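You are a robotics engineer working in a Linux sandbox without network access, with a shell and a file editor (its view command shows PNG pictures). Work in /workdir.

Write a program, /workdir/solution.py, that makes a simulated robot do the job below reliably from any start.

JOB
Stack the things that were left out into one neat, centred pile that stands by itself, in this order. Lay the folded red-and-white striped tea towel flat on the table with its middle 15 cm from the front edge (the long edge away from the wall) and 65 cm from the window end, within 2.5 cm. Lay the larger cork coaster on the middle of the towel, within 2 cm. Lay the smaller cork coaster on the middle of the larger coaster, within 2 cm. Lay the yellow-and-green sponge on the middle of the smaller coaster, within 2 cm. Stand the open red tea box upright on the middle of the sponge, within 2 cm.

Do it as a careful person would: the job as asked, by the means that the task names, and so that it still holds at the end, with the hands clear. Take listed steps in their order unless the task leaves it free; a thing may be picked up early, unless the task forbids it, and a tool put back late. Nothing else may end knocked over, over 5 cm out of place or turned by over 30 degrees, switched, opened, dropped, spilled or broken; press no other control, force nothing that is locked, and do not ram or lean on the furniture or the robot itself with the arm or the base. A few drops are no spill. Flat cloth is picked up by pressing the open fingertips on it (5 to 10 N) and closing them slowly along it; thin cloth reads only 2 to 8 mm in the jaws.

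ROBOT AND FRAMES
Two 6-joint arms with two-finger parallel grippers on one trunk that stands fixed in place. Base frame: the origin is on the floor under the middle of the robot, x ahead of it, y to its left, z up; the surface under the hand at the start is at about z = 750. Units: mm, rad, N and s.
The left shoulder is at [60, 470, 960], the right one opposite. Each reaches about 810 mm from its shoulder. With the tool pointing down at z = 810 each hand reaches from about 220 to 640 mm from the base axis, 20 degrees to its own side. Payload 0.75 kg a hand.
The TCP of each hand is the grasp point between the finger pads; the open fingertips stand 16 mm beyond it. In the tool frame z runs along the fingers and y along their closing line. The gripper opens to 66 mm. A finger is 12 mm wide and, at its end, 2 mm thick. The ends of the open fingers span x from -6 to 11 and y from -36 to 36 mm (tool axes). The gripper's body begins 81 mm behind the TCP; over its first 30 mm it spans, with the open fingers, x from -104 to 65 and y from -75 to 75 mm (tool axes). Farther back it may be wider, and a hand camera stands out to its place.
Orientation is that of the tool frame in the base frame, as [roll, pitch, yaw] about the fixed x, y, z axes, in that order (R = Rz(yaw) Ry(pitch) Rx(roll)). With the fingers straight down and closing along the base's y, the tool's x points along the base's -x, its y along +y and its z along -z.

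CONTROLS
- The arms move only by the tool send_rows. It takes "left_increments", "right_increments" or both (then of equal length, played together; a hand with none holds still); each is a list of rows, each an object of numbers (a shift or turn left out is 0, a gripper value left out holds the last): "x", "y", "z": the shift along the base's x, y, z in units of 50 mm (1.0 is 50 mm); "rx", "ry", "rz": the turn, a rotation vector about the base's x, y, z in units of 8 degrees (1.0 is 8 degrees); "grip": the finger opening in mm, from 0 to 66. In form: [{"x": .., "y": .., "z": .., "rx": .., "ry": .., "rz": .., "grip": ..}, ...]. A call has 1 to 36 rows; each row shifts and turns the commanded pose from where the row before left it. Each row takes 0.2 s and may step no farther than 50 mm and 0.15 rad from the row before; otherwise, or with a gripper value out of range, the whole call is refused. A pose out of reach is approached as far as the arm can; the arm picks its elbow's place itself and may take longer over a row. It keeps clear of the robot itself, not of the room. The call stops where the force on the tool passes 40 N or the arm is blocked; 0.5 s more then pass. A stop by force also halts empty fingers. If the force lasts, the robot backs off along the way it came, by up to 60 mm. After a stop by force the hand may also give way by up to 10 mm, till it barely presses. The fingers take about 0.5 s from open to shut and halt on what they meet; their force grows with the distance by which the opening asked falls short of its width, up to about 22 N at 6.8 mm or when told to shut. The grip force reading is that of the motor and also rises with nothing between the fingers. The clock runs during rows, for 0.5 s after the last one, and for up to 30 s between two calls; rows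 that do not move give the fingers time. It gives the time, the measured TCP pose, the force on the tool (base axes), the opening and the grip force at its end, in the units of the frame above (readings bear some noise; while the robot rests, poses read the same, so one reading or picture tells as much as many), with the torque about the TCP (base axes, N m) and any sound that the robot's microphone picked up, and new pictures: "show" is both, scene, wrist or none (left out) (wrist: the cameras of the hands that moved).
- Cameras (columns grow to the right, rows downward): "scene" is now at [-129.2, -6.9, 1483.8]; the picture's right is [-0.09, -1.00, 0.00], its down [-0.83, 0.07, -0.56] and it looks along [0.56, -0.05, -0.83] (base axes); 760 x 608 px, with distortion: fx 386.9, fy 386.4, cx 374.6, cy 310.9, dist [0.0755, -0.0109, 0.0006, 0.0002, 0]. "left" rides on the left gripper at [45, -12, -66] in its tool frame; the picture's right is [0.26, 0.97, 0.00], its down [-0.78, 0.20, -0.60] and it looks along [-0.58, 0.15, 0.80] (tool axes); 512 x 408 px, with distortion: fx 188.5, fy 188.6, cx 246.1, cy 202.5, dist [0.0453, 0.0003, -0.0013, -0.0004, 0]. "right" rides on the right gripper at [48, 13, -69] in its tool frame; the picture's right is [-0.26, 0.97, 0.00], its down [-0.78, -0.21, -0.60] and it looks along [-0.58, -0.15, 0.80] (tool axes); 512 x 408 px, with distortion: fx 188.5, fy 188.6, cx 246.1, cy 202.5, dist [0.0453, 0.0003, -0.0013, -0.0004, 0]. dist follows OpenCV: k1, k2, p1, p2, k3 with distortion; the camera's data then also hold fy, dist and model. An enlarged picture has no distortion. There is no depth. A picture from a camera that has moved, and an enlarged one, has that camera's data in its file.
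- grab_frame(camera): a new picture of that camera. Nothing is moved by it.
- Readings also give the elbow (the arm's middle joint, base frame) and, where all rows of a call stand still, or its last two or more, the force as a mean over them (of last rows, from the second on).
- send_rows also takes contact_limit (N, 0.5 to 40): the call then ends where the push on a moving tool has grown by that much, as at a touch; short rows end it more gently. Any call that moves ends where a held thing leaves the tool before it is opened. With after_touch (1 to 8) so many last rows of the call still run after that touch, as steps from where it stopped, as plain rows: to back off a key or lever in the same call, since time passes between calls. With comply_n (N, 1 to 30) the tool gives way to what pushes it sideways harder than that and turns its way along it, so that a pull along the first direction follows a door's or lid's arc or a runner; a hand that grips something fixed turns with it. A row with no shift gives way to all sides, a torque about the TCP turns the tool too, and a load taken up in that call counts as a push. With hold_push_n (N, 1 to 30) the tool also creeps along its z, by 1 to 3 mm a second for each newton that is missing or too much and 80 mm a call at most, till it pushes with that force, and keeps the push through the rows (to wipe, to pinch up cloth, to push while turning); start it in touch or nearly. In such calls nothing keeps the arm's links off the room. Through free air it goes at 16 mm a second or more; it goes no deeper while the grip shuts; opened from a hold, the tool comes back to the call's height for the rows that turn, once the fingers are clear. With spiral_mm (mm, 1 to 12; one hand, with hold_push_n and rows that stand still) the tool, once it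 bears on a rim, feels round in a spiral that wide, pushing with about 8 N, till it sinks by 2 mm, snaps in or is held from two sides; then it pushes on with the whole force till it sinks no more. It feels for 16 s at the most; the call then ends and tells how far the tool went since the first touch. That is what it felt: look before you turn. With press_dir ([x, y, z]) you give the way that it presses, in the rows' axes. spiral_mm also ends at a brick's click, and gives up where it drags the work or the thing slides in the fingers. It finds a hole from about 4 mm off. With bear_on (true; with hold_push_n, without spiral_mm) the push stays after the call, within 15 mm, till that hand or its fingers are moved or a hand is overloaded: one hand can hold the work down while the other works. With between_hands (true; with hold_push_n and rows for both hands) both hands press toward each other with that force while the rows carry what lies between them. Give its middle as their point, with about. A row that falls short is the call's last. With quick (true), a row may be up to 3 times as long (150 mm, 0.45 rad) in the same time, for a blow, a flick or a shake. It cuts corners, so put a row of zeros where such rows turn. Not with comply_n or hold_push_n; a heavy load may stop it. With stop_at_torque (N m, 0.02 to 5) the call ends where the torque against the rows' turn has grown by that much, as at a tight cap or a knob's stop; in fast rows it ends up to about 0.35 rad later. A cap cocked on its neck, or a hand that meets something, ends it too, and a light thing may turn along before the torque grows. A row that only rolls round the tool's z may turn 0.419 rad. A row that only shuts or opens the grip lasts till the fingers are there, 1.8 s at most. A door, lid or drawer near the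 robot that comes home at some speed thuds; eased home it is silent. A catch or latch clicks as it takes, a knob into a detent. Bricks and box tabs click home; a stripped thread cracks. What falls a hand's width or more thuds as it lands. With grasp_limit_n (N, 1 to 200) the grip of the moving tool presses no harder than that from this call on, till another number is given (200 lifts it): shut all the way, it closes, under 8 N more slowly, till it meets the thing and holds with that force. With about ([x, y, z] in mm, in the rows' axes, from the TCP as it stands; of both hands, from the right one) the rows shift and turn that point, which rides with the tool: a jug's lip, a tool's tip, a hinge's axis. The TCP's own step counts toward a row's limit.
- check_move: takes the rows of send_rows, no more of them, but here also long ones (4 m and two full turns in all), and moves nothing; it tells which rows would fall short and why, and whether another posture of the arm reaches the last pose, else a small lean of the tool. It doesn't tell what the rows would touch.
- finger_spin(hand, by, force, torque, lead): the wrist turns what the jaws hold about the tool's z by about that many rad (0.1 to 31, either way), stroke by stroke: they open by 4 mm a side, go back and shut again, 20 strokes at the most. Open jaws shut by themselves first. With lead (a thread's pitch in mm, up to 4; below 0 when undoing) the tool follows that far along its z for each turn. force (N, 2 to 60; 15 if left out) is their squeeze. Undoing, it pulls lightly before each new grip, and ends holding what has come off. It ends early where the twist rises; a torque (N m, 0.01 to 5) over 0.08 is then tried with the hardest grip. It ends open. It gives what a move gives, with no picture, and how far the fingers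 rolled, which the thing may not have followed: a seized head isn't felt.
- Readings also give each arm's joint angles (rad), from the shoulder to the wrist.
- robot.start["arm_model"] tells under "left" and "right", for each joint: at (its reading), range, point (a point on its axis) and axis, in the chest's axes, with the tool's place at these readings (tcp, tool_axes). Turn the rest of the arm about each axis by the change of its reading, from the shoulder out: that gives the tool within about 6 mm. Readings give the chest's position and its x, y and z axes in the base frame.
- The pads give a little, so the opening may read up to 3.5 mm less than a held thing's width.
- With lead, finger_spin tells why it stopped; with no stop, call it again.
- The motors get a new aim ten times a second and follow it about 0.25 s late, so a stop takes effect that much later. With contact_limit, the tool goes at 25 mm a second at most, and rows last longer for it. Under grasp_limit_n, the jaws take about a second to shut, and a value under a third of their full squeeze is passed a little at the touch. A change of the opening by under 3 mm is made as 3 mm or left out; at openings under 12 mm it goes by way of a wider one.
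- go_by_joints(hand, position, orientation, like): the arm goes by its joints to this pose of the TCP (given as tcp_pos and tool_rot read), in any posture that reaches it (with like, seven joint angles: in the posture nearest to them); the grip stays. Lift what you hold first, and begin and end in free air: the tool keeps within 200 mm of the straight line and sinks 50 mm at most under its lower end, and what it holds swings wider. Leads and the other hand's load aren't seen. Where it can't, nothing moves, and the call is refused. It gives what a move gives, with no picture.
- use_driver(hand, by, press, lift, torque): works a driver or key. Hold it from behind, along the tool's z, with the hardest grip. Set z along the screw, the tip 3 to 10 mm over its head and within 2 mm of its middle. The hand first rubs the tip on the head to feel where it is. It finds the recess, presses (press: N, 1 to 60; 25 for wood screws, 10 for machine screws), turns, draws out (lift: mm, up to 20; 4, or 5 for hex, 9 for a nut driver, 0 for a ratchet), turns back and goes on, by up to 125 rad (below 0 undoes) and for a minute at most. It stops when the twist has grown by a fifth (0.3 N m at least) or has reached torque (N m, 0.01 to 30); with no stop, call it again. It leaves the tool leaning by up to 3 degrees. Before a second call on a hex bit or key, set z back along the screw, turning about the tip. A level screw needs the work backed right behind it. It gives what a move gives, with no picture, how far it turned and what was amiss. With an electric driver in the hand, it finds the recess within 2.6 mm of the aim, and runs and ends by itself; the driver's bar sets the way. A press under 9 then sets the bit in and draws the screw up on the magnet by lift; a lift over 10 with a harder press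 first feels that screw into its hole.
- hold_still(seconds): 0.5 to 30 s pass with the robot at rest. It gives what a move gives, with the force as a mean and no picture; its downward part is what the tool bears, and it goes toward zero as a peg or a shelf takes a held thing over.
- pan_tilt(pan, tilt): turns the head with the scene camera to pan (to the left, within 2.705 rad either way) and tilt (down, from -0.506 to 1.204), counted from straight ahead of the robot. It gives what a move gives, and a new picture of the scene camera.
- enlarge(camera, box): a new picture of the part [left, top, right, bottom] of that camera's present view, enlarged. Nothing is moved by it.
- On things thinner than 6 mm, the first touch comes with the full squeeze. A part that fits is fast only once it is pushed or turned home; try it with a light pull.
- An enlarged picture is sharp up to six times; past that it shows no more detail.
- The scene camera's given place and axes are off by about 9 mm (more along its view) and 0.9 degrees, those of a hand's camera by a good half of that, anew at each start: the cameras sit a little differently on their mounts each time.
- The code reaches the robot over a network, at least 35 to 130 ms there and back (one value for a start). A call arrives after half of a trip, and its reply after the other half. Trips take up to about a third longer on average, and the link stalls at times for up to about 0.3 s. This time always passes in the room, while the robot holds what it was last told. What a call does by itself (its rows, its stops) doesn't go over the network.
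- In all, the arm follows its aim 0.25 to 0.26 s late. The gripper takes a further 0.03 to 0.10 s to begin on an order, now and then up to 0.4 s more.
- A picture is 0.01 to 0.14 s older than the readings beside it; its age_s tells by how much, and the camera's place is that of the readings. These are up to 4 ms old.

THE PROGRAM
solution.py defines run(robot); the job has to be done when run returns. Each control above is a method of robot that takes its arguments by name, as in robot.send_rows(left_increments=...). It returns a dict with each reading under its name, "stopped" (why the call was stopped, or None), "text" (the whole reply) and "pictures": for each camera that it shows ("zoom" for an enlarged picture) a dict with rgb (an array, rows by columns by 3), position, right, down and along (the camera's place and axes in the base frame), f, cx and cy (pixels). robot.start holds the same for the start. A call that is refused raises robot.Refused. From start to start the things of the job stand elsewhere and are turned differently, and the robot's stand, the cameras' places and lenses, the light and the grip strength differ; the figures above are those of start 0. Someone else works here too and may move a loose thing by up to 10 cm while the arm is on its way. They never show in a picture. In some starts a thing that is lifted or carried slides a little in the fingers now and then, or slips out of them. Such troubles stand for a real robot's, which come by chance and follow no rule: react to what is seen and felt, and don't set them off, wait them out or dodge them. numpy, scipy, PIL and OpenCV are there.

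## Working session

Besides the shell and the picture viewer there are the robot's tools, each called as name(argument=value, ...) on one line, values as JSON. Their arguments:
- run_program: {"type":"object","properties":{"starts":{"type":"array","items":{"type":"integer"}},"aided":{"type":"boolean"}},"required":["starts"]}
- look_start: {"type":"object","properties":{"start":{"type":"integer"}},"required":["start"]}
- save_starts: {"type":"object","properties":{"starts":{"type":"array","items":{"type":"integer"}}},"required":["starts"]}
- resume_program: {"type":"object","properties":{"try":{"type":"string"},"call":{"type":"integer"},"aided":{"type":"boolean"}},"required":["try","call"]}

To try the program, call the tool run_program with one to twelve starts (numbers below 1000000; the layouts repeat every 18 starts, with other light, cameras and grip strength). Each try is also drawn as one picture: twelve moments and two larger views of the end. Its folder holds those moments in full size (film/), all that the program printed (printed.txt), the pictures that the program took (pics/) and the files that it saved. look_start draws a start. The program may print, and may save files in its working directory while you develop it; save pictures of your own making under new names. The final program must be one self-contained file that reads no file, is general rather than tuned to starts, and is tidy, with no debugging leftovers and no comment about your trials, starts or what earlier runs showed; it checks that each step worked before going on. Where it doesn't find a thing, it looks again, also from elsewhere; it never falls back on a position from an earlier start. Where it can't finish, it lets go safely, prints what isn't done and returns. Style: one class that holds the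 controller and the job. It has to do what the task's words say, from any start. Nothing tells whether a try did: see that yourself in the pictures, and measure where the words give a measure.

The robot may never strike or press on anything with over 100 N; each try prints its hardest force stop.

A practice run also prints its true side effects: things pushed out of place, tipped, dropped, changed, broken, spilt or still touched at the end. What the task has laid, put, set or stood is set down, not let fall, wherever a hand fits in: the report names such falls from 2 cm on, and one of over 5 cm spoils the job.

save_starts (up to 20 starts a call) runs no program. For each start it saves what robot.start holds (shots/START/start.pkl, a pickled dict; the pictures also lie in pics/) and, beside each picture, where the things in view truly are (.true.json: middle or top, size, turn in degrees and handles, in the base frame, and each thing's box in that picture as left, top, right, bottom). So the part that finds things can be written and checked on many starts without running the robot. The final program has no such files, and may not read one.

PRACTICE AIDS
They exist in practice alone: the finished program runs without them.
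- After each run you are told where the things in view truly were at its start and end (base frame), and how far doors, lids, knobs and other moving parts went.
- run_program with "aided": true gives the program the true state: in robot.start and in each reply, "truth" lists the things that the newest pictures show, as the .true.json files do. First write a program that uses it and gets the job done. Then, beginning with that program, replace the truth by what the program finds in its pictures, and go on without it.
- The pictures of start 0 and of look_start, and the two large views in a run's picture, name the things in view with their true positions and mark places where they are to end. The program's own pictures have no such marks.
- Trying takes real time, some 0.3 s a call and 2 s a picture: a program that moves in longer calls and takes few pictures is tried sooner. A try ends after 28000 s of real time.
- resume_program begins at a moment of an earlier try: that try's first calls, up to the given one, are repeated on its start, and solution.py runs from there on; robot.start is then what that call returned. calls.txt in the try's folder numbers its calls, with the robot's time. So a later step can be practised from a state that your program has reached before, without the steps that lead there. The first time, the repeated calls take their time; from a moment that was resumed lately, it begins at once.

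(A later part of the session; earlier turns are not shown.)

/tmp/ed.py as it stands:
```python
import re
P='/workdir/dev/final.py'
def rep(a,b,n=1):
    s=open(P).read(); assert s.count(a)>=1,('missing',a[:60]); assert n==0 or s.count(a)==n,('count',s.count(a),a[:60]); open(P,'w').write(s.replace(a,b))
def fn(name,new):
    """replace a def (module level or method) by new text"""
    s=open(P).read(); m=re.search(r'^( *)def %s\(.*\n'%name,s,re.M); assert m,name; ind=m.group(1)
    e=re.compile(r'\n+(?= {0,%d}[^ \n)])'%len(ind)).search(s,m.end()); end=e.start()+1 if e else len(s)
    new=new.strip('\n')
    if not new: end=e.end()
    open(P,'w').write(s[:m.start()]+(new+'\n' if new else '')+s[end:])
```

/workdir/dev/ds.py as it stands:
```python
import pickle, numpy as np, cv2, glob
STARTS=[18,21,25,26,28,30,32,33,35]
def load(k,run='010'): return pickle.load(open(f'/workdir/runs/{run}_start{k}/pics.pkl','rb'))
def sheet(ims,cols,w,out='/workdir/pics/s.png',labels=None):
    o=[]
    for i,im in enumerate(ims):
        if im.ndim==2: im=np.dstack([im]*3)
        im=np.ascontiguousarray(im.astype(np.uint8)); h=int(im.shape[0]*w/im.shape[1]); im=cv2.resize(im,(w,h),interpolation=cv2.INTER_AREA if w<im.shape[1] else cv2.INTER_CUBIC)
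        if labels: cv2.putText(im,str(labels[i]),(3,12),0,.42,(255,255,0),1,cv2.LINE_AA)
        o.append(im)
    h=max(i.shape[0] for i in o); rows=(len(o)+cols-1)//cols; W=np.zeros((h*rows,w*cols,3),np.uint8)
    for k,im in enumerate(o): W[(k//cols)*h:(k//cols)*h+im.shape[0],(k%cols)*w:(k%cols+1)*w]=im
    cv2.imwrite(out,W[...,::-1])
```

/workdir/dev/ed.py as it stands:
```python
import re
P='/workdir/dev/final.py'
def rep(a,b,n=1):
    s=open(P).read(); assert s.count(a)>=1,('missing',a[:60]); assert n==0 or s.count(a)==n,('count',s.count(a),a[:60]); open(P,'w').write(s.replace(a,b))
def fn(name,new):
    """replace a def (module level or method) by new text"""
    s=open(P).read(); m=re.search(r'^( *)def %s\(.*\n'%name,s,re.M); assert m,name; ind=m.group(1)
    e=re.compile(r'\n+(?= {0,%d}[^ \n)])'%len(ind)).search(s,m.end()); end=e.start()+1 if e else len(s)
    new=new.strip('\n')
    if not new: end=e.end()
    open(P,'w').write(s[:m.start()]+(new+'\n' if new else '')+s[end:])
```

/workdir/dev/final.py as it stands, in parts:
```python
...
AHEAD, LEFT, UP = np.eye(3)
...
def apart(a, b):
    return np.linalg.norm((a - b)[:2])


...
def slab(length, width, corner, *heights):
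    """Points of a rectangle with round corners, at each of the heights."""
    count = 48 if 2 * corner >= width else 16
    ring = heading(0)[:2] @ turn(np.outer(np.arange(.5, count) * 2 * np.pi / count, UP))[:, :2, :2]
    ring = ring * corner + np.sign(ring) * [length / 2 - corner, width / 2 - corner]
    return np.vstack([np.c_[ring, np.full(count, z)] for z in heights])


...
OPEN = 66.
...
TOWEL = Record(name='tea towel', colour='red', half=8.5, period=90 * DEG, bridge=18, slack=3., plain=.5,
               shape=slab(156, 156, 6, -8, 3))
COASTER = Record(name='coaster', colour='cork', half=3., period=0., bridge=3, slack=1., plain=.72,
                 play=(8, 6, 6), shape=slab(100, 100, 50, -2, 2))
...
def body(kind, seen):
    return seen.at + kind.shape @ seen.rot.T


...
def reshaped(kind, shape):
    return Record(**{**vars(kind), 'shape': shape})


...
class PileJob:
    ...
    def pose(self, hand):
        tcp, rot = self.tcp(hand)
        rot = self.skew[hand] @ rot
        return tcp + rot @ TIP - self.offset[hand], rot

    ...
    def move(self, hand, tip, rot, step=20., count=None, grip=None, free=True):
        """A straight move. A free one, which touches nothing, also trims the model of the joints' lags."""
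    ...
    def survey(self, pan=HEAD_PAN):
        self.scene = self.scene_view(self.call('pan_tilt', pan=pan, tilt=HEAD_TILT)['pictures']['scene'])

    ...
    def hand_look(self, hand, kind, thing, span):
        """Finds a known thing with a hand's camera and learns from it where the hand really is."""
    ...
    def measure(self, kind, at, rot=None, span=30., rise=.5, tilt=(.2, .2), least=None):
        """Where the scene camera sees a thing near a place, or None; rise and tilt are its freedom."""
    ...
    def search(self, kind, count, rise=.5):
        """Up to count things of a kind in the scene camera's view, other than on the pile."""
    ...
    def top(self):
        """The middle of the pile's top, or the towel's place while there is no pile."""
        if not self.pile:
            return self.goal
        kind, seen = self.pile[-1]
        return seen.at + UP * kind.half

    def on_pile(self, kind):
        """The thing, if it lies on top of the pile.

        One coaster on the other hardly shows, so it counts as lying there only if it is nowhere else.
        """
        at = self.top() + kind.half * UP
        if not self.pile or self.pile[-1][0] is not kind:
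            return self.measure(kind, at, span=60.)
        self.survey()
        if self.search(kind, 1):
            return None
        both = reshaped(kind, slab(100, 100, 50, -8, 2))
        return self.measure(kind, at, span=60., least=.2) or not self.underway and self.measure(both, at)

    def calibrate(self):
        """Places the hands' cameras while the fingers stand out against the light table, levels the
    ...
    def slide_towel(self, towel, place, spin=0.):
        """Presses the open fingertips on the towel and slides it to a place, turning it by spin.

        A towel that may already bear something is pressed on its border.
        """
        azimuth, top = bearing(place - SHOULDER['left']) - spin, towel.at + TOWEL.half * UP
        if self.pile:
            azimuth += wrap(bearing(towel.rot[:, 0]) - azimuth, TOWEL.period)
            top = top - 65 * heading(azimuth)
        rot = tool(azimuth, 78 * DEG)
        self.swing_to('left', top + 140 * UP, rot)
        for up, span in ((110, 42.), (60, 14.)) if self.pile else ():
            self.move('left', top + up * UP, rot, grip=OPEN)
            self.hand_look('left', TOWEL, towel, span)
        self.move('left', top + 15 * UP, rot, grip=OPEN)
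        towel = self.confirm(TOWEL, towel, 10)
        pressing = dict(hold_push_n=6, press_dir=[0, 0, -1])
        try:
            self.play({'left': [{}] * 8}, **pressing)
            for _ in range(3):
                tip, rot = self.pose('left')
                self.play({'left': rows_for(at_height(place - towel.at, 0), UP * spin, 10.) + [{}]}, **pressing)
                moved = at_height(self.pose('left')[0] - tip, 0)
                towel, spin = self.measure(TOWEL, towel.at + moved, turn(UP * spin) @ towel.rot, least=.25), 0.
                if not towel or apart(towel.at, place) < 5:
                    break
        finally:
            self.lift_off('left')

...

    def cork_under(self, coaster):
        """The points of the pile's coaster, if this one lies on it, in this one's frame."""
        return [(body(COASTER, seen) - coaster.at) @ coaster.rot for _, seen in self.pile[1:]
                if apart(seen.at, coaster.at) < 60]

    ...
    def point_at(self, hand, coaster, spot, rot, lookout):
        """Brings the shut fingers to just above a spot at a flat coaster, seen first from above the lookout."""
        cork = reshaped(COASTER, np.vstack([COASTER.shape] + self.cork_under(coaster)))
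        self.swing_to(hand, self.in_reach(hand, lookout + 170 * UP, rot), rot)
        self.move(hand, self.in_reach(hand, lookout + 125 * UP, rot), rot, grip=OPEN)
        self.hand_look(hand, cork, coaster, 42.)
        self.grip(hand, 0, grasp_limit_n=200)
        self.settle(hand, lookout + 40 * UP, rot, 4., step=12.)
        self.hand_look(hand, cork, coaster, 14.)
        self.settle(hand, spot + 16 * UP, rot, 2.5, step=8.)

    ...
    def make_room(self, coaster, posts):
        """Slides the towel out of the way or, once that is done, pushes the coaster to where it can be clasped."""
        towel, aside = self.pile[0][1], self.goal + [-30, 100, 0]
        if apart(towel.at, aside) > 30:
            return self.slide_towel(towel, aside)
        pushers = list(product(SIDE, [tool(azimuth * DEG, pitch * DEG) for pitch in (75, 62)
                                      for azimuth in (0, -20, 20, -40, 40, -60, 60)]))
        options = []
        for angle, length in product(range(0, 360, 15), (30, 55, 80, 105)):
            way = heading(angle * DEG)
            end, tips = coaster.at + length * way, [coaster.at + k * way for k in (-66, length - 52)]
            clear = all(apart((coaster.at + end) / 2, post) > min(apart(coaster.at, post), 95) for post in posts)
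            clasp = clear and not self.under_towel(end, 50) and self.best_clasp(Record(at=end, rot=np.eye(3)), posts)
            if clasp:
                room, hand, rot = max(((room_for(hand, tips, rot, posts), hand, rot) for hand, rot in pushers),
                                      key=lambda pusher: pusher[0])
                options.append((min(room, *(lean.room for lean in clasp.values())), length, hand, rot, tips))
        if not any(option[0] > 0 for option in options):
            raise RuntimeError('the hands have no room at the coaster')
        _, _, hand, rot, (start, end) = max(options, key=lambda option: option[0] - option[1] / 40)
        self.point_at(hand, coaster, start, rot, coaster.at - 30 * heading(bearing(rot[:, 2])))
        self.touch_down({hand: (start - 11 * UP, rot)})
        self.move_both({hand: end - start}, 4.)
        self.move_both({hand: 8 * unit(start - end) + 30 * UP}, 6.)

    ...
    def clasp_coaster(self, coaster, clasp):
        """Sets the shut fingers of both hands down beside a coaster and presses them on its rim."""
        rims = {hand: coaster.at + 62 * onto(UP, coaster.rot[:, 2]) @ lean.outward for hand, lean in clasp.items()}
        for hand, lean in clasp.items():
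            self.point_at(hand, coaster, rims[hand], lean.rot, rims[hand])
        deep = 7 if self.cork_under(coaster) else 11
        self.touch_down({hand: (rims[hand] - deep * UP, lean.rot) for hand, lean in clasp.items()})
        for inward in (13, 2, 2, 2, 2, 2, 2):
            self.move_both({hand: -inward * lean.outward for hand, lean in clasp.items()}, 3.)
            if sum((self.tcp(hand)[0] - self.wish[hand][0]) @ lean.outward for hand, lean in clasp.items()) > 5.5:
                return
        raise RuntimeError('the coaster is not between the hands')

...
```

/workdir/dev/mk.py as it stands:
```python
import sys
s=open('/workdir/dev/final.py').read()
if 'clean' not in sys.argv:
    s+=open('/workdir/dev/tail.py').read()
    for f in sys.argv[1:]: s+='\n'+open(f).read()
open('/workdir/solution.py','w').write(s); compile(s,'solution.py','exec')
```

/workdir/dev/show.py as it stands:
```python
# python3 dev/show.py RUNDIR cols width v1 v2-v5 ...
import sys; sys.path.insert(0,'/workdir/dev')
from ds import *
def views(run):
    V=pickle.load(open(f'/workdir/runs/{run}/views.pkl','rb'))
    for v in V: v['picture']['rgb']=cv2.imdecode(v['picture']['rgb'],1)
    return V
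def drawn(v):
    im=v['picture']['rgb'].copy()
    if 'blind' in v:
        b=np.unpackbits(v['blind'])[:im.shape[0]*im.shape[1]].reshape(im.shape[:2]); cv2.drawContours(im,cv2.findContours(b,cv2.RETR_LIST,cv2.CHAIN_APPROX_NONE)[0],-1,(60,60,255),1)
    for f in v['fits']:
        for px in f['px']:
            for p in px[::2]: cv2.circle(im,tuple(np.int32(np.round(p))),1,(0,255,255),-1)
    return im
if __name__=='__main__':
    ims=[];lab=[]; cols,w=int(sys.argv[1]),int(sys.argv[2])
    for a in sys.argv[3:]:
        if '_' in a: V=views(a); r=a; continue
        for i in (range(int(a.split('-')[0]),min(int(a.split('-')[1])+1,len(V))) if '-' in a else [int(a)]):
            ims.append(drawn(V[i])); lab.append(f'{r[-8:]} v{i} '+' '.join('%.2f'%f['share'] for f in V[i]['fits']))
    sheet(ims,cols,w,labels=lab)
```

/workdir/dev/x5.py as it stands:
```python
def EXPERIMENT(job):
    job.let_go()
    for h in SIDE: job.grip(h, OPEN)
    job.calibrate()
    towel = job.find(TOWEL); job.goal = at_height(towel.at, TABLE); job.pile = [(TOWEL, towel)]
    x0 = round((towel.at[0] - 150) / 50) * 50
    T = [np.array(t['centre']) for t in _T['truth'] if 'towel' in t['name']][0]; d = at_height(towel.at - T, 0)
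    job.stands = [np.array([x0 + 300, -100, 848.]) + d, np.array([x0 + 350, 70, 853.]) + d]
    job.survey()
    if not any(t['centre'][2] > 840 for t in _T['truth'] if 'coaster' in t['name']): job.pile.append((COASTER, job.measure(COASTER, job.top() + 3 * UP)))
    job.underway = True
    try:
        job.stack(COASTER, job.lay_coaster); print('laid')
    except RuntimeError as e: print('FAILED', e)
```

```bash
cd /workdir; F='measure coaster exp \[[56][0-9.]* [567]\|measure_fallen <\[[56][0-9.]* [567]\|tea box\|exp \[[5-9][0-9.]* -[1-4][0-9][0-9]\|<\[[5-9][0-9.]* -[1-4][0-9][0-9]'; grep -v "$F" runs/043_start54/log.txt | grep "STOP\|!!\|== [^l]\|both\|measure coa" | cut -c1-150; echo; grep -v "$F" runs/044_start25/log.txt | grep "STOP\|!!\|== \|both\|measure " | head -75 | cut -c1-150
```

```text
 v13 measure coaster exp [405.9 -1.6 777.3] <[412.5 -2.5 765.7] yaw -20 tilt 72.4 sup 0.90 sh 0.90> TRUE [420.0, 3.0, 770.0] yaw -83.0 tilt 0
 v14 measure coaster exp [405.9 -1.6 777.3] <[414.9 -2.5 766.6] yaw 176 tilt 0.5 sup 0.91 sh 0.91> TRUE [420.0, 3.0, 770.0] yaw -83.0 tilt 0
 v17 measure coaster exp [414.9 -2.5 766.6] <[415.2 -2.4 766.1] yaw 176 tilt 0.5 sup 0.89 sh 0.89> TRUE [420.0, 3.0, 770.0] yaw -83.0 tilt 0
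== make_room <[415.2 -2.4 766.1] yaw 176 tilt 0.5 sup 0.89 sh 0.89>
== slide_towel <[345.3 42.3 758.3] yaw 88 tilt 0.2 sup 0.78 sh 0.78> [315.3 142.3 750. ]
 v26 measure coaster exp [309.6 151.2 769.8] <[376.3 105.4 769.6] yaw -1 tilt 0.0 sup 0.95 sh 0.95> TRUE [384.0, 111.0, 770.0] yaw -84.0 tilt 0
 v29 measure coaster exp [376.3 105.4 769.6] <[378.1 105.6 767.2] yaw -2 tilt 0.8 sup 0.94 sh 0.94> TRUE [384.0, 111.0, 770.0] yaw -84.0 tilt 0
== clasp_coaster <[378.1 105.6 767.2] yaw -2 tilt 0.8 sup 0.94 sh 0.94> l out [0. 1.] z [0. -37.5 -92.7] w 12 r out [0. -1.] z [0. 37.5 -92.7] w 12
== point_at left <[378.1 105.6 767.2] yaw -2 tilt 0.8 sup 0.94 sh 0.94> [378.1 167.6 768. ]
== point_at right <[378.1 105.6 767.2] yaw -2 tilt 0.8 sup 0.94 sh 0.94> [378.1 43.6 766.4]
 #65 both l [379.5 166.9 762.2] [1.4 -0.6 2.6] F [5. -2. -6.]
 #65 both r [376.7 42.6 750.9] [-1.3 -1. -1.9] F [-2. -3. 5.]
 #66 both l [380.1 157.9 761.3] [2. 3.3 1.8] F [-9. 9. 8.]
 #66 both r [378.8 55.9 753.3] [0.7 -0.7 0.5] F [-15. -23. 4.]
 #67 both l [380.1 157.5 760.6] [2. 4.9 1.1] F [-9. 12. 8.]
 #67 both r [380.4 55.9 751.9] [2.2 -2.6 -0.8] F [-15. -25. 4.]
 #68 both l [379.9 156.6 779.1] [1.9 3.9 -1.7] F [3. 2. -9.]
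 #68 both r [382.1 55.4 773.5] [4. -3.1 -1.9] F [7. 6. -9.]
 v34 measure coaster exp [378.1 105.6 789.2] <[376.8 106.8 787.6] yaw -3 tilt 1.4 sup 0.94 sh 0.57> TRUE [385.0, 112.0, 788.0] yaw -81.0 tilt 1
 #70 both l [314.5 199.2 781.3] [3.5 2.1 -0.3] F [9. -3. -9.]
 #70 both r [315.3 98.6 774.2] [4.4 -4.3 -1.9] F [-10. -24. 5.]
 v35 measure coaster exp [309.6 151.2 788.4] <[311.3 150.3 788.1] yaw -2 tilt 1.5 sup 0.93 sh 0.47> TRUE [318.0, 155.0, 790.0] yaw -81.0 tilt 1
 #72 both l [312.4 199.9 770.1] [3.1 2. 0.1] F [2. 2. 6.]
 #72 both r [312.5 99. 762.6] [3.3 -4.8 -1.8] F [-7. -20. 6.]
 #73 both l [312.1 218.5 771.6] [2.8 -1.4 1.6] F [9. -6. -8.]
 #73 both r [308.4 82.2 764.2] [-0.7 0.2 -0.3] F [12. 24. -7.]
 v37 measure coaster exp [311.4 143.7 769.7] <[306.1 149.3 769.6] yaw -2 tilt 0.1 sup 0.95 sh 0.95> TRUE [314.0, 154.0, 770.0] yaw -81.0 tilt 0
== slide_towel <[311.4 143.7 758.2] yaw 87 tilt 0.2> [345.3 42.3 750. ]
 v46 measure coaster exp [347.7 40. 769.9] <[339.6 51.9 769.9] yaw -0 tilt 0.0 sup 0.94 sh 0.94> TRUE [348.0, 57.0, 770.0] yaw -79.0 tilt 0
 v49 measure coaster exp [339.6 51.9 769.9] <[339.4 51.9 770.1] yaw -0 tilt 0.1 sup 0.94 sh 0.94> TRUE [348.0, 57.0, 770.0] yaw -79.0 tilt 0
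== clasp_coaster <[339.4 51.9 770.1] yaw -0 tilt 0.1 sup 0.94 sh 0.94> l out [0.3 1. ] z [-9.7 -36.2 -92.7] w 12 r out [-0.3 -1. ] z [46.1 26.4 -84.7]
== point_at left <[339.4 51.9 770.1] yaw -0 tilt 0.1 sup 0.94 sh 0.94> [355.5 111.8 770. ]
== point_at right <[339.4 51.9 770.1] yaw -0 tilt 0.1 sup 0.94 sh 0.94> [323.4 -8. 770.2]
 STOP stopped in row 8 (right hand): the force on the tool passed its limit at 40 | 
!! move RuntimeError('an arm was stopped (stopped in row 8 (right hand): the force on the tool passed its limit at 40 N (the readings are from after t
 v55 measure coaster exp [347.7 40. 769.9] <[339.6 50.7 769.9] yaw -0 tilt 0.0 sup 0.93 sh 0.93> TRUE [348.0, 56.0, 770.0] yaw -80.0 tilt 0
 v58 measure coaster exp [339.6 50.7 769.9] <[339.6 50.7 770. ] yaw 0 tilt 0.4 sup 0.94 sh 0.94> TRUE [348.0, 56.0, 770.0] yaw -80.0 tilt 0
== clasp_coaster <[339.6 50.7 770. ] yaw 0 tilt 0.4 sup 0.94 sh 0.94> l out [0.3 1. ] z [-9.7 -36.2 -92.7] w 12 r out [-0.3 -1. ] z [46.1 26.4 -84.7] 
== point_at left <[339.6 50.7 770. ] yaw 0 tilt 0.4 sup 0.94 sh 0.94> [355.7 110.5 770.3]
== point_at right <[339.6 50.7 770. ] yaw 0 tilt 0.4 sup 0.94 sh 0.94> [323.6 -9.2 769.8]
 #150 both l [355.6 109.6 764.4] [-0. -0.8 3.5] F [7. -6. -5.]
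 #150 both r [324.8 -5.2 767.9] [1.2 3.9 3.8] F [3. 5. -8.]
 #151 both l [356.4 101.2 763. ] [4. 3.2 2.2] F [-9. 13. 9.]
 #151 both r [327.3 3.8 766.6] [0.3 0.5 2.5] F [-6. -17. 8.]
 #152 both l [356.6 101. 762.8] [4.7 4.9 2. ] F [-9. 15. 10.]
 #152 both r [327.8 4.5 766.2] [0.3 -0.7 2.2] F [-7. -20. 9.]
 #153 both l [354.5 100.1 781.4] [2.7 4. -1.2] F [2. 2. -9.]
 #153 both r [327.3 4.1 783.7] [-0.1 -1. -2.5] F [-0. -0. -9.]
 v63 measure coaster exp [339.6 50.7 792. ] <[337.9 51.4 792.6] yaw 2 tilt 1.2 sup 1.00 sh 0.45> TRUE [350.0, 58.0, 785.0] yaw -77.0 tilt 1
 #155 both l [364.1 88.6 777.3] [2.6 4. -1.3] F [-11. 12. 3.]
 #155 both r [338.2 -8. 779.9] [0.9 -1.7 -2.1] F [6. 14. -9.]
 v64 measure coaster exp [347.7 40. 788.4] <[347.9 39.6 788.6] yaw 3 tilt 1.2 sup 0.96 sh 0.44> TRUE [361.0, 46.0, 781.0] yaw -76.0 tilt 2
 #157 both l [363.7 88.8 764.7] [2.3 3.6 -1.6] F [3. 2. 7.]
 #157 both r [340. -8.7 768.4] [2.9 -2.8 -1.5] F [-8. -16. 9.]
 #158 both l [367.6 106. 766.8] [0.6 -0.3 0.5] F [10. -9. -9.]
 #158 both r [331.1 -26. 770.3] [-0.3 0.9 0.3] F [6. 15. -9.]
 v66 measure coaster exp [347.7 40. 769.9] <[350.4 38.9 769.9] yaw 1 tilt 0.0 sup 0.93 sh 0.93> TRUE [358.0, 44.0, 770.0] yaw -78.0 tilt 0

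== let_go
 v6 measure sponge exp [584.9 182.9 770.9] <[578.9 179.7 776.5] yaw 90 tilt 0.0 sup 0.99 sh 0.99> TRUE [593.0, 177.0, 766.0] yaw None tilt None
 v8 measure tea towel exp [384.9 50.5 758.4] <[385.2 46.1 758.2] yaw 0 tilt 0.1 sup 0.64 sh 0.64> TRUE [399.0, 45.0, 758.0] yaw -90.0 tilt 0
 v10 measure coaster exp [385.2 46.1 769.7] <[393.9 45.7 769.6] yaw 3 tilt 0.1 sup 0.78 sh 0.78> TRUE [408.0, 43.0, 770.0] yaw -75.0 tilt 0
 v16 measure coaster exp [450. 34.3 784.5] <[467. 33.1 763.3] yaw -97 tilt 96.3 sup 0.99 sh 0.75> TRUE [480.0, 30.0, 768.0] yaw -9.0 tilt 162
 v17 measure coaster exp [450. 34.3 784.5] <[469.1 33.2 764.5] yaw 154 tilt 17.4 sup 0.99 sh 0.76> TRUE [480.0, 30.0, 768.0] yaw -9.0 tilt 162
== lay_coaster <[469.1 33.2 764.5] yaw 154 tilt 17.4 sup 0.99 sh 0.76>
== lay_flat_coaster <[469.1 33.2 764.5] yaw 154 tilt 17.4 sup 0.99 sh 0.76>
 v20 measure coaster exp [469.1 33.2 764.5] <[468.8 33.2 765. ] yaw 159 tilt 17.6 sup 0.99 sh 0.76> TRUE [480.0, 30.0, 768.0] yaw -9.0 tilt 162
== make_room <[468.8 33.2 765. ] yaw 159 tilt 17.6 sup 0.99 sh 0.76>
== slide_towel <[385.2 46.1 758.2] yaw 0 tilt 0.1 sup 0.64 sh 0.64> [355.2 146.1 750. ]
 v23 measure tea towel exp [385.2 46.1 758.2] <[385.7 47.9 758.1] yaw 0 tilt 0.1 sup 0.54 sh 0.41> TRUE [399.0, 45.0, 758.0] yaw -90.0 tilt 0
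 v24 measure tea towel exp [358.9 135.6 758.1] <[360.2 135.3 757.9] yaw 1 tilt 0.1 sup 0.75 sh 0.38> TRUE [374.0, 131.0, 756.0] yaw -89.0 tilt 0
 v25 measure tea towel exp [356.7 145.6 757.9] <[362.1 147.2 757.8] yaw 5 tilt 0.2 sup 0.76 sh 0.41> TRUE [375.0, 144.0, 756.0] yaw -85.0 tilt 0
 v26 measure tea towel exp [359.4 149.9 757.8] <[359.5 150.4 757.6] yaw 5 tilt 0.2 sup 0.73 sh 0.40> TRUE [373.0, 147.0, 756.0] yaw -84.0 tilt 0
== let_go
 v27 measure tea towel exp [385.2 46.1 758.2] None TRUE [364.0, 153.0, 758.0] yaw -84.0 tilt 0
 v29 measure tea towel exp [350.8 157.2 758.4] <[351. 153.2 758.2] yaw 6 tilt 0.2 sup 0.76 sh 0.65> TRUE [364.0, 153.0, 758.0] yaw -84.0 tilt 0
 v31 measure coaster exp [457.7 103.2 767.6] <[463.7 104. 756.8] yaw -82 tilt 90.2 sup 1.00 sh 1.00> TRUE [476.0, 101.0, 763.0] yaw -84.0 tilt 168
 v32 measure coaster exp [457.7 103.2 767.6] <[465.6 104.2 758.5] yaw 160 tilt 11.7 sup 1.00 sh 1.00> TRUE [476.0, 101.0, 763.0] yaw -84.0 tilt 168
 v34 measure coaster exp [457.2 103.2 768.2] <[463.5 104. 757.1] yaw -82 tilt 90.2 sup 1.00 sh 1.00> TRUE [476.0, 101.0, 763.0] yaw -84.0 tilt 168
 v35 measure coaster exp [457.2 103.2 768.2] <[465.8 104.3 758.4] yaw 164 tilt 11.7 sup 1.00 sh 1.00> TRUE [476.0, 101.0, 763.0] yaw -84.0 tilt 168
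== lay_coaster <[465.8 104.3 758.4] yaw 164 tilt 11.7 sup 1.00 sh 1.00>
== lay_flat_coaster <[465.8 104.3 758.4] yaw 164 tilt 11.7 sup 1.00 sh 1.00>
 v38 measure coaster exp [465.8 104.3 758.4] <[465.6 104.3 758.6] yaw 163 tilt 11.7 sup 1.00 sh 1.00> TRUE [476.0, 101.0, 763.0] yaw -84.0 tilt 168
== clasp_coaster <[465.6 104.3 758.6] yaw 163 tilt 11.7 sup 1.00 sh 1.00> l out [0.7 0.7] z [0.2 -53.2 -84.7] w 12 r out [-0.7 -0.7] z [61.9 13.1 -77.
== point_at left <[465.6 104.3 758.6] yaw 163 tilt 11.7 sup 1.00 sh 1.00> [508.6 148.1 750. ]
== point_at right <[465.6 104.3 758.6] yaw 163 tilt 11.7 sup 1.00 sh 1.00> [422.7 60.4 767.1]
 #72 both l [510. 148.5 750. ] [1.3 0.4 1.3] F [17. -8. -10.]
 #72 both r [423.7 61.1 755.1] [1. 0.7 0.1] F [-8. -16. 7.]
 #73 both l [501.6 137.1 751.1] [2.1 -1.7 2.3] F [20. -8. -10.]
 #73 both r [431.5 69.1 754.2] [-0.4 -0.4 -0.8] F [-13. -23. 6.]
 #74 both l [501.9 137.5 751.1] [3.7 0.1 2.3] F [20. -8. -4.]
 #74 both r [432.1 69.3 753.5] [-1.2 -1.5 -1.5] F [-14. -26. 6.]
 #75 both l [503.3 138.1 751.7] [6.4 2.2 2.9] F [18. -6. -2.]
 #75 both r [432.9 70.3 752.2] [-1.8 -1.9 -2.7] F [-15. -28. 6.]
 #76 both l [502.7 139.7 794.3] [5.8 3.7 2.6] F [13. -3. -8.]
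 #76 both r [432.7 71.6 781.1] [-1.9 -0.7 -2.9] F [10. 23. -10.]
 v43 measure coaster exp [465.6 104.3 794.6] None TRUE [476.0, 102.0, 800.0] yaw -82.0 tilt 168
 #78 both l [397.7 186.1 792.1] [6.6 0.7 1.3] F [16. -5. -7.]
 #78 both r [325.8 120.4 779.5] [-2.9 -1.4 -3.6] F [-9. -28. 5.]
 v44 measure coaster exp [359.7 153.7 793.6] <[360.5 154.4 793. ] yaw -1 tilt 10.4 sup 1.00 sh 0.26> TRUE [370.0, 150.0, 798.0] yaw -84.0 tilt 168
 #80 both l [397.3 185.8 786. ] [7.1 0.9 2.3] F [7. 2. 5.]
 #80 both r [324.6 121.1 773.8] [-3.2 -0.1 -2.4] F [-0. 4. 4.]
 #81 both l [405.1 199.5 782.8] [-0.2 -1. -0.9] F [-12. 4. 4.]
 #81 both r [312.5 106.2 777.2] [0.2 0.5 1. ] F [8. 26. -9.]
== let_go
 v45 measure tea towel exp [351. 153.2 758.2] <[351. 155.3 757.7] yaw 6 tilt 0.2 sup 1.00 sh 1.00> TRUE [364.0, 153.0, 758.0] yaw -84.0 tilt 0
 v49 measure coaster exp [635.7 354.3 833.4] None TRUE [372.0, 151.0, 770.0] yaw -70.0 tilt 0
 v50 measure coaster exp [359.7 153.7 775.6] <[353.1 155.5 775.6] yaw -0 tilt 0.0 sup 0.96 sh 0.28> TRUE [367.0, 152.0, 776.0] yaw -78.0 tilt 180
== slide_towel <[351. 153.2 758.2] yaw 6 tilt 0.1> [385.2 46.1 750. ]
!! hand_look RuntimeError('the tea towel is not where it was')
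== let_go
 v53 measure tea towel exp [351. 153.2 758.2] <[351. 155.2 757.7] yaw 6 tilt 0.2 sup 1.00 sh 1.00> TRUE [364.0, 153.0, 758.0] yaw -84.0 tilt 0
 v57 measure coaster exp [635.6 354.3 832.9] None TRUE [372.0, 151.0, 770.0] yaw -70.0 tilt 0
 v58 measure coaster exp [359.7 153.7 775.6] <[353.1 155.5 775.6] yaw 0 tilt 0.0 sup 1.00 sh 0.25> TRUE [367.0, 152.0, 776.0] yaw -78.0 tilt 180
== slide_towel <[351. 153.2 758.2] yaw 6 tilt 0.1> [385.2 46.1 750. ]
 v61 measure tea towel exp [351. 153.2 758.2] <[350.8 157. 758. ] yaw 6 tilt 0.1 sup 0.88 sh 0.65> TRUE [364.0, 153.0, 758.0] yaw -84.0 tilt 0
 v62 measure tea towel exp [384.7 52.4 758. ] <[384.3 52.8 757.9] yaw 6 tilt 0.2 sup 0.88 sh 0.55> TRUE [398.0, 49.0, 756.0] yaw -84.0 tilt 0
 v63 measure tea towel exp [385.7 46.7 757.9] <[386.3 46.6 757.7] yaw 6 tilt 0.2 sup 0.80 sh 0.50> TRUE [400.0, 43.0, 756.0] yaw -84.0 tilt 0
== let_go
 v64 measure tea towel exp [351. 153.2 758.2] None TRUE [400.0, 41.0, 758.0] yaw -84.0 tilt 0
 v66 measure tea towel exp [386.5 46.9 758.5] <[386.8 43.1 758.2] yaw 6 tilt 0.1 sup 0.82 sh 0.71> TRUE [400.0, 41.0, 758.0] yaw -84.0 tilt 0
 v70 measure coaster exp [636.6 354.9 832.9] None TRUE [408.0, 40.0, 770.0] yaw -70.0 tilt 0
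 v71 measure coaster exp [395.5 43.7 775.6] None TRUE [403.0, 41.0, 776.0] yaw -78.0 tilt 180
 v72 measure coaster exp [395.5 43.7 775.6] None TRUE [403.0, 41.0, 776.0] yaw -78.0 tilt 180
 v76 measure coaster exp [636.1 354.7 833.1] None TRUE [408.0, 40.0, 770.0] yaw -70.0 tilt 0
 v82 measure coaster exp [650.2 329. 849.4] None TRUE [408.0, 40.0, 770.0] yaw -70.0 tilt 0
 v83 measure coaster exp [650.2 329. 849.4] None TRUE [408.0, 40.0, 770.0] yaw -70.0 tilt 0
 v84 measure coaster exp [713. 340.7 798.9] None TRUE [408.0, 40.0, 770.0] yaw -70.0 tilt 0
 v85 measure coaster exp [713. 340.7 798.9] None TRUE [408.0, 40.0, 770.0] yaw -70.0 tilt 0
 v91 measure coaster exp [659.6 331. 841.4] None TRUE [408.0, 40.0, 770.0] yaw -70.0 tilt 0
 v92 measure coaster exp [659.6 331. 841.4] None TRUE [408.0, 40.0, 770.0] yaw -70.0 tilt 0
 v93 measure coaster exp [327. 23.6 840.3] None TRUE [403.0, 41.0, 776.0] yaw -78.0 tilt 180
 v94 measure coaster exp [327. 23.6 840.3] None TRUE [403.0, 41.0, 776.0] yaw -78.0 tilt 180
```

```bash
cd /workdir; grep -B7 -A2 STOP runs/043_start54/log.txt | cut -c1-150; python3 dev/show.py 3 480 044_start25 51 52 59 60 71 72
```

```text
 #115 move r [322.8 -7.9 894.9] [-0.6 0.1 -0.3] F [2. 2. 7.] op 66.0 0.0 [68 22 95 -30 41 97]
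 v52 look coaster off [10.5 5.2 -0.1] skew [-2.6 -2.2 0. ] sup 1.00 sh 0.65 mount 0.63 [4.1 1.7 -7.1]
 #117 grip r [312.6 -14.3 893.9] F [0. 1. 5.] op 0.0 25.4 [68 22 95 -30 41 97]
 #118 move r [323.2 -7.9 809.6] [-0.2 0.1 -0.7] F [1. 4. 5.] op 0.0 25.5 [65 32 97 -34 27 104]
 v53 look coaster off [9.1 4.8 -0.9] skew [-3.1 -1.7 0. ] sup 1.00 sh 0.75 mount 0.63 [4.1 1.7 -7.1]
 #120 move r [323.9 -8.6 786.8] [0.5 -0.6 0.6] F [2. 2. 6.] op 0.0 26.2 [66 34 98 -41 24 111]
 #121 move l [353.4 111.1 763.5] [-2.1 -0.7 4.5] F [-9. 9. 12.] op 0.0 25.6 [38 33 101 37 41 -4]
 STOP stopped in row 8 (right hand): the force on the tool passed its limit at 40 | 
!! move RuntimeError('an arm was stopped (stopped in row 8 (right hand): the force on the tool passed its limit at 40 N (the readings are from after t
== let_go
```

View /workdir/pics/s.png

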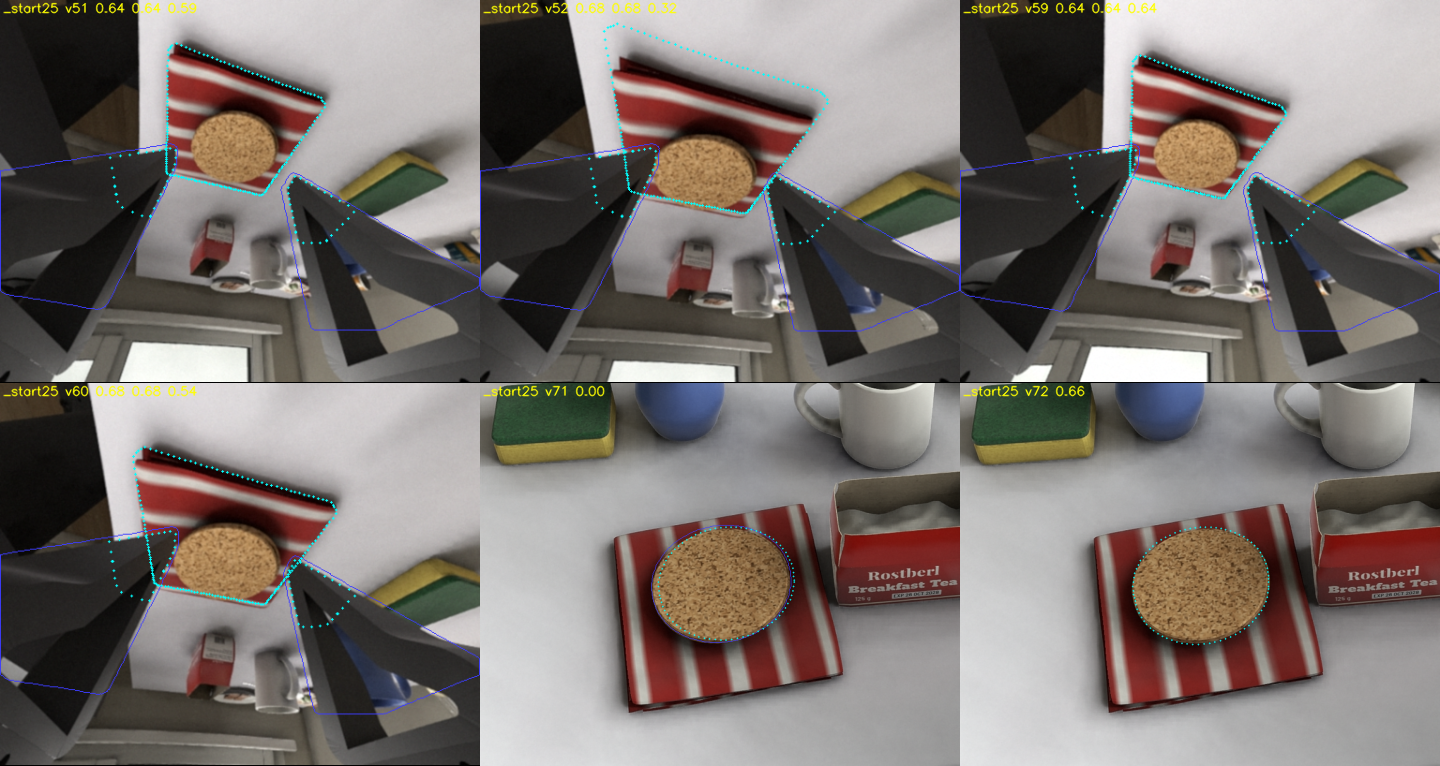

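```bash
cd /workdir/dev; cat > /tmp/e.py <<'E'
from ed import *
fn('on_pile','''
    def on_pile(self, kind):
        """The thing, if it lies on top of the pile.

        One coaster on the other hardly shows, so it counts as lying there only if it is nowhere else.
        """
        at = self.top() + kind.half * UP
        if not self.pile or self.pile[-1][0] is not kind:
            return self.measure(kind, at, span=60.)
        self.survey()
        one, both = reshaped(kind, kind.shape), reshaped(kind, slab(100, 100, 50, -8, 2))
        if self.search(kind, 1) or self.underway and self.measure(one, self.pile[-1][1].at, least=.85):
            return None
        return self.measure(kind, at, span=60., least=.2) or self.measure(both, at, least=.4)
''')
rep('''        for up, span in ((110, 42.), (60, 14.)) if self.pile else ():
            self.move('left', top + up * UP, rot, grip=OPEN)
            self.hand_look('left', TOWEL, towel, span)
''','''        if self.pile:
            self.move('left', top + 100 * UP, rot, grip=OPEN)
            self.hand_look('left', TOWEL, towel, 42.)
''')
fn('touch_down','''
    def touch_down(self, hand, spot, rot):
        """Lowers the fingertips past a spot till they barely press on what is under it."""
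        for deep in (4, 7, 10, 13):
            self.move(hand, spot - deep * UP, rot, step=4., free=False)
            if self.pose(hand)[0][2] > spot[2] - deep + 2:
                break
''')
rep("self.touch_down({hand: (start - 11 * UP, rot)})","self.touch_down(hand, start, rot)")
rep('''        deep = 7 if self.cork_under(coaster) else 11
        self.touch_down({hand: (rims[hand] - deep * UP, lean.rot) for hand, lean in clasp.items()})
''','''        for hand, lean in clasp.items():
            self.touch_down(hand, rims[hand], lean.rot)
''')
fn('cork_under','')
rep('''        cork = reshaped(COASTER, np.vstack([COASTER.shape] + self.cork_under(coaster)))
''','''        under = [body(COASTER, seen) for _, seen in self.pile[1:] if apart(seen.at, coaster.at) < 60]
        cork = reshaped(COASTER, (np.vstack([body(COASTER, coaster)] + under) - coaster.at) @ coaster.rot)
''')
E
PYTHONPATH=. python3 /tmp/e.py; cd ..; python3 dev/mk.py dev/x5.py
```

```text
(no output)
```

resume_program(try="runs/034_start75", call=77, aided=true)

```text
start 75: the program ran to its end; ended at 176 s after 121 calls; force stops 0; side effects: mat was dropped, not set down; picture: runs/045_start75/film.png
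truly, at the start (base frame, mm): folded tea towel middle [375.0, 234.0, 758.0], turned -168.0 degrees; table top [630.0, 150.0, 750.0], turned -90.0 degrees; coaster middle [550.0, -100.0, 848.0], turned -90.0 degrees; coaster middle [600.0, 70.0, 853.0], turned -90.0 degrees; sponge middle [616.0, 193.0, 766.0]; tea box middle [370.0, -247.0, 789.0], turned -90.0 degrees; mug middle [560.0, -82.0, 797.0], turned 90.0 degrees; milk jug middle [618.0, 70.0, 800.0], turned 0.0 degrees
truly, at the end (base frame, mm): folded tea towel middle [361.0, 160.0, 758.0], turned -178.0 degrees; table top [630.0, 150.0, 750.0], turned -90.0 degrees; coaster middle [323.0, -366.0, 753.0], turned 76.0 degrees; coaster middle [600.0, 70.0, 853.0], turned -90.0 degrees; sponge middle [616.0, 193.0, 766.0]; tea box middle [370.0, -247.0, 789.0], turned -90.0 degrees; mug middle [570.0, 445.0, 797.0], turned 110.0 degrees; tall glass middle [590.0, 550.0, 825.0], turned -90.0 degrees; paper straw middle [545.0, 680.0, 858.0], turned 145.0 degrees; cocoa biscuit middle [605.0, -459.0, 761.0], turned -90.0 degrees; pint glass middle [570.0, 661.0, 825.0], turned -90.0 degrees; paper straw middle [598.0, 671.0, 858.0], turned 15.0 degrees; cocoa biscuit middle [605.0, -511.0, 761.0], turned -86.0 degrees; paper straw middle [592.0, 682.0, 858.0], turned 48.0 degrees; side plate middle [625.0, -485.0, 760.0], turned -90.0 degrees; cocoa biscuit middle [645.0, -459.0, 761.0], turned -94.0 degrees
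Looking again, as the hands have no room at the coaster.
Looking again, as the hands have no room at the coaster.
Looking again, as the hands have no room at the coaster.
Looking again, as the hands have no room at the coaster.
Looking again, as the hands have no room at the coaster.
Looking again, as the hands have no room at the coaster.
Looking again, as the hands have no room at the coaster.
Looking again, as the hands have no room at the coaster.
FAILED the coaster does not come to its place
```

resume_program(try="runs/027_start58", call=218, aided=true)

```text
start 58: the program ran to its end; ended at 379 s after 60 calls; force stops 0; side effects: mat was dropped, not set down; coaster was let fall 10 cm into its place; picture: runs/046_start58/film.png
truly, at the start (base frame, mm): folded tea towel middle [378.0, 308.0, 758.0], turned 117.0 degrees; table top [630.0, 150.0, 750.0], turned -90.0 degrees; coaster middle [550.0, -100.0, 848.0], turned -90.0 degrees; coaster middle [600.0, 70.0, 853.0], turned -90.0 degrees; sponge middle [609.0, 296.0, 766.0]; tea box middle [466.0, -229.0, 789.0], turned -90.0 degrees; mug middle [560.0, -82.0, 797.0], turned 90.0 degrees; milk jug middle [618.0, 70.0, 800.0], turned 0.0 degrees; blue ice cream ball middle [613.0, -220.0, 779.0], turned -10.0 degrees; green ice cream ball middle [631.0, -188.0, 779.0], turned -50.0 degrees; blue ice cream ball middle [630.0, -208.0, 767.0], turned 110.0 degrees; mug middle [570.0, 445.0, 797.0], turned 110.0 degrees; green ice cream ball middle [628.0, -233.0, 767.0], turned 150.0 degrees; small bowl middle [650.0, -220.0, 773.0], turned -90.0 degrees; green ice cream ball middle [668.0, -188.0, 779.0], turned -90.0 degrees; green ice cream ball middle [650.0,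 -221.0, 767.0], turned -90.0 degrees
truly, at the end (base frame, mm): folded tea towel middle [390.0, 60.0, 758.0], turned 98.0 degrees; table top [630.0, 150.0, 750.0], turned -90.0 degrees; coaster middle [420.0, 57.0, 770.0], turned -77.0 degrees; coaster middle [421.0, 55.0, 776.0], turned -27.0 degrees; sponge middle [609.0, 296.0, 766.0]; tea box middle [466.0, -229.0, 789.0], turned -90.0 degrees; mug middle [570.0, 445.0, 797.0], turned 110.0 degrees; paper straw middle [573.0, 631.0, 858.0], turned -84.0 degrees; tall glass middle [590.0, 550.0, 825.0], turned -90.0 degrees; cocoa biscuit middle [605.0, -459.0, 761.0], turned -90.0 degrees; pint glass middle [570.0, 661.0, 825.0], turned -90.0 degrees; cocoa biscuit middle [605.0, -511.0, 761.0], turned -86.0 degrees; side plate middle [625.0, -485.0, 760.0], turned -90.0 degrees; cocoa biscuit middle [645.0, -459.0, 761.0], turned -94.0 degrees
laid
```

resume_program(try="runs/027_start9", call=105, aided=true)

```text
start 9: the program ran to its end; ended at 211 s after 59 calls; force stops 0; side effects: coaster was let fall 5 cm into its place; picture: runs/047_start9/film.png
truly, at the start (base frame, mm): folded tea towel middle [412.0, 314.0, 758.0], turned -76.0 degrees; table top [680.0, 150.0, 750.0], turned -90.0 degrees; coaster middle [600.0, -100.0, 848.0], turned -90.0 degrees; coaster middle [650.0, 70.0, 853.0], turned -90.0 degrees; sponge middle [581.0, 247.0, 766.0]; tea box middle [335.0, -327.0, 789.0], turned -90.0 degrees; mug middle [610.0, -82.0, 797.0], turned 90.0 degrees; milk jug middle [668.0, 70.0, 800.0], turned 0.0 degrees; blue ice cream ball middle [663.0, -220.0, 779.0], turned -10.0 degrees; green ice cream ball middle [681.0, -188.0, 779.0], turned -50.0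 degrees; blue ice cream ball middle [680.0, -208.0, 767.0], turned 110.0 degrees
truly, at the end (base frame, mm): folded tea towel middle [451.0, 42.0, 758.0], turned -91.0 degrees; table top [680.0, 150.0, 750.0], turned -90.0 degrees; coaster middle [468.0, 47.0, 770.0], turned -86.0 degrees; coaster middle [543.0, 101.0, 766.0], turned -95.0 degrees; sponge middle [581.0, 247.0, 766.0]; tea box middle [335.0, -327.0, 789.0], turned -90.0 degrees; window handle middle [296.0, -699.0, 1287.0], turned to 0.0 degrees (shut 0.0, open 90.0); mug middle [620.0, 445.0, 797.0], turned 110.0 degrees; tall glass middle [640.0, 550.0, 825.0], turned -90.0 degrees
truly, parts that move: window handle turns from 0 (shut) to 90 (open) degrees: 0 at the start, 0 to 0 on the way, 0 at the end
laid
```

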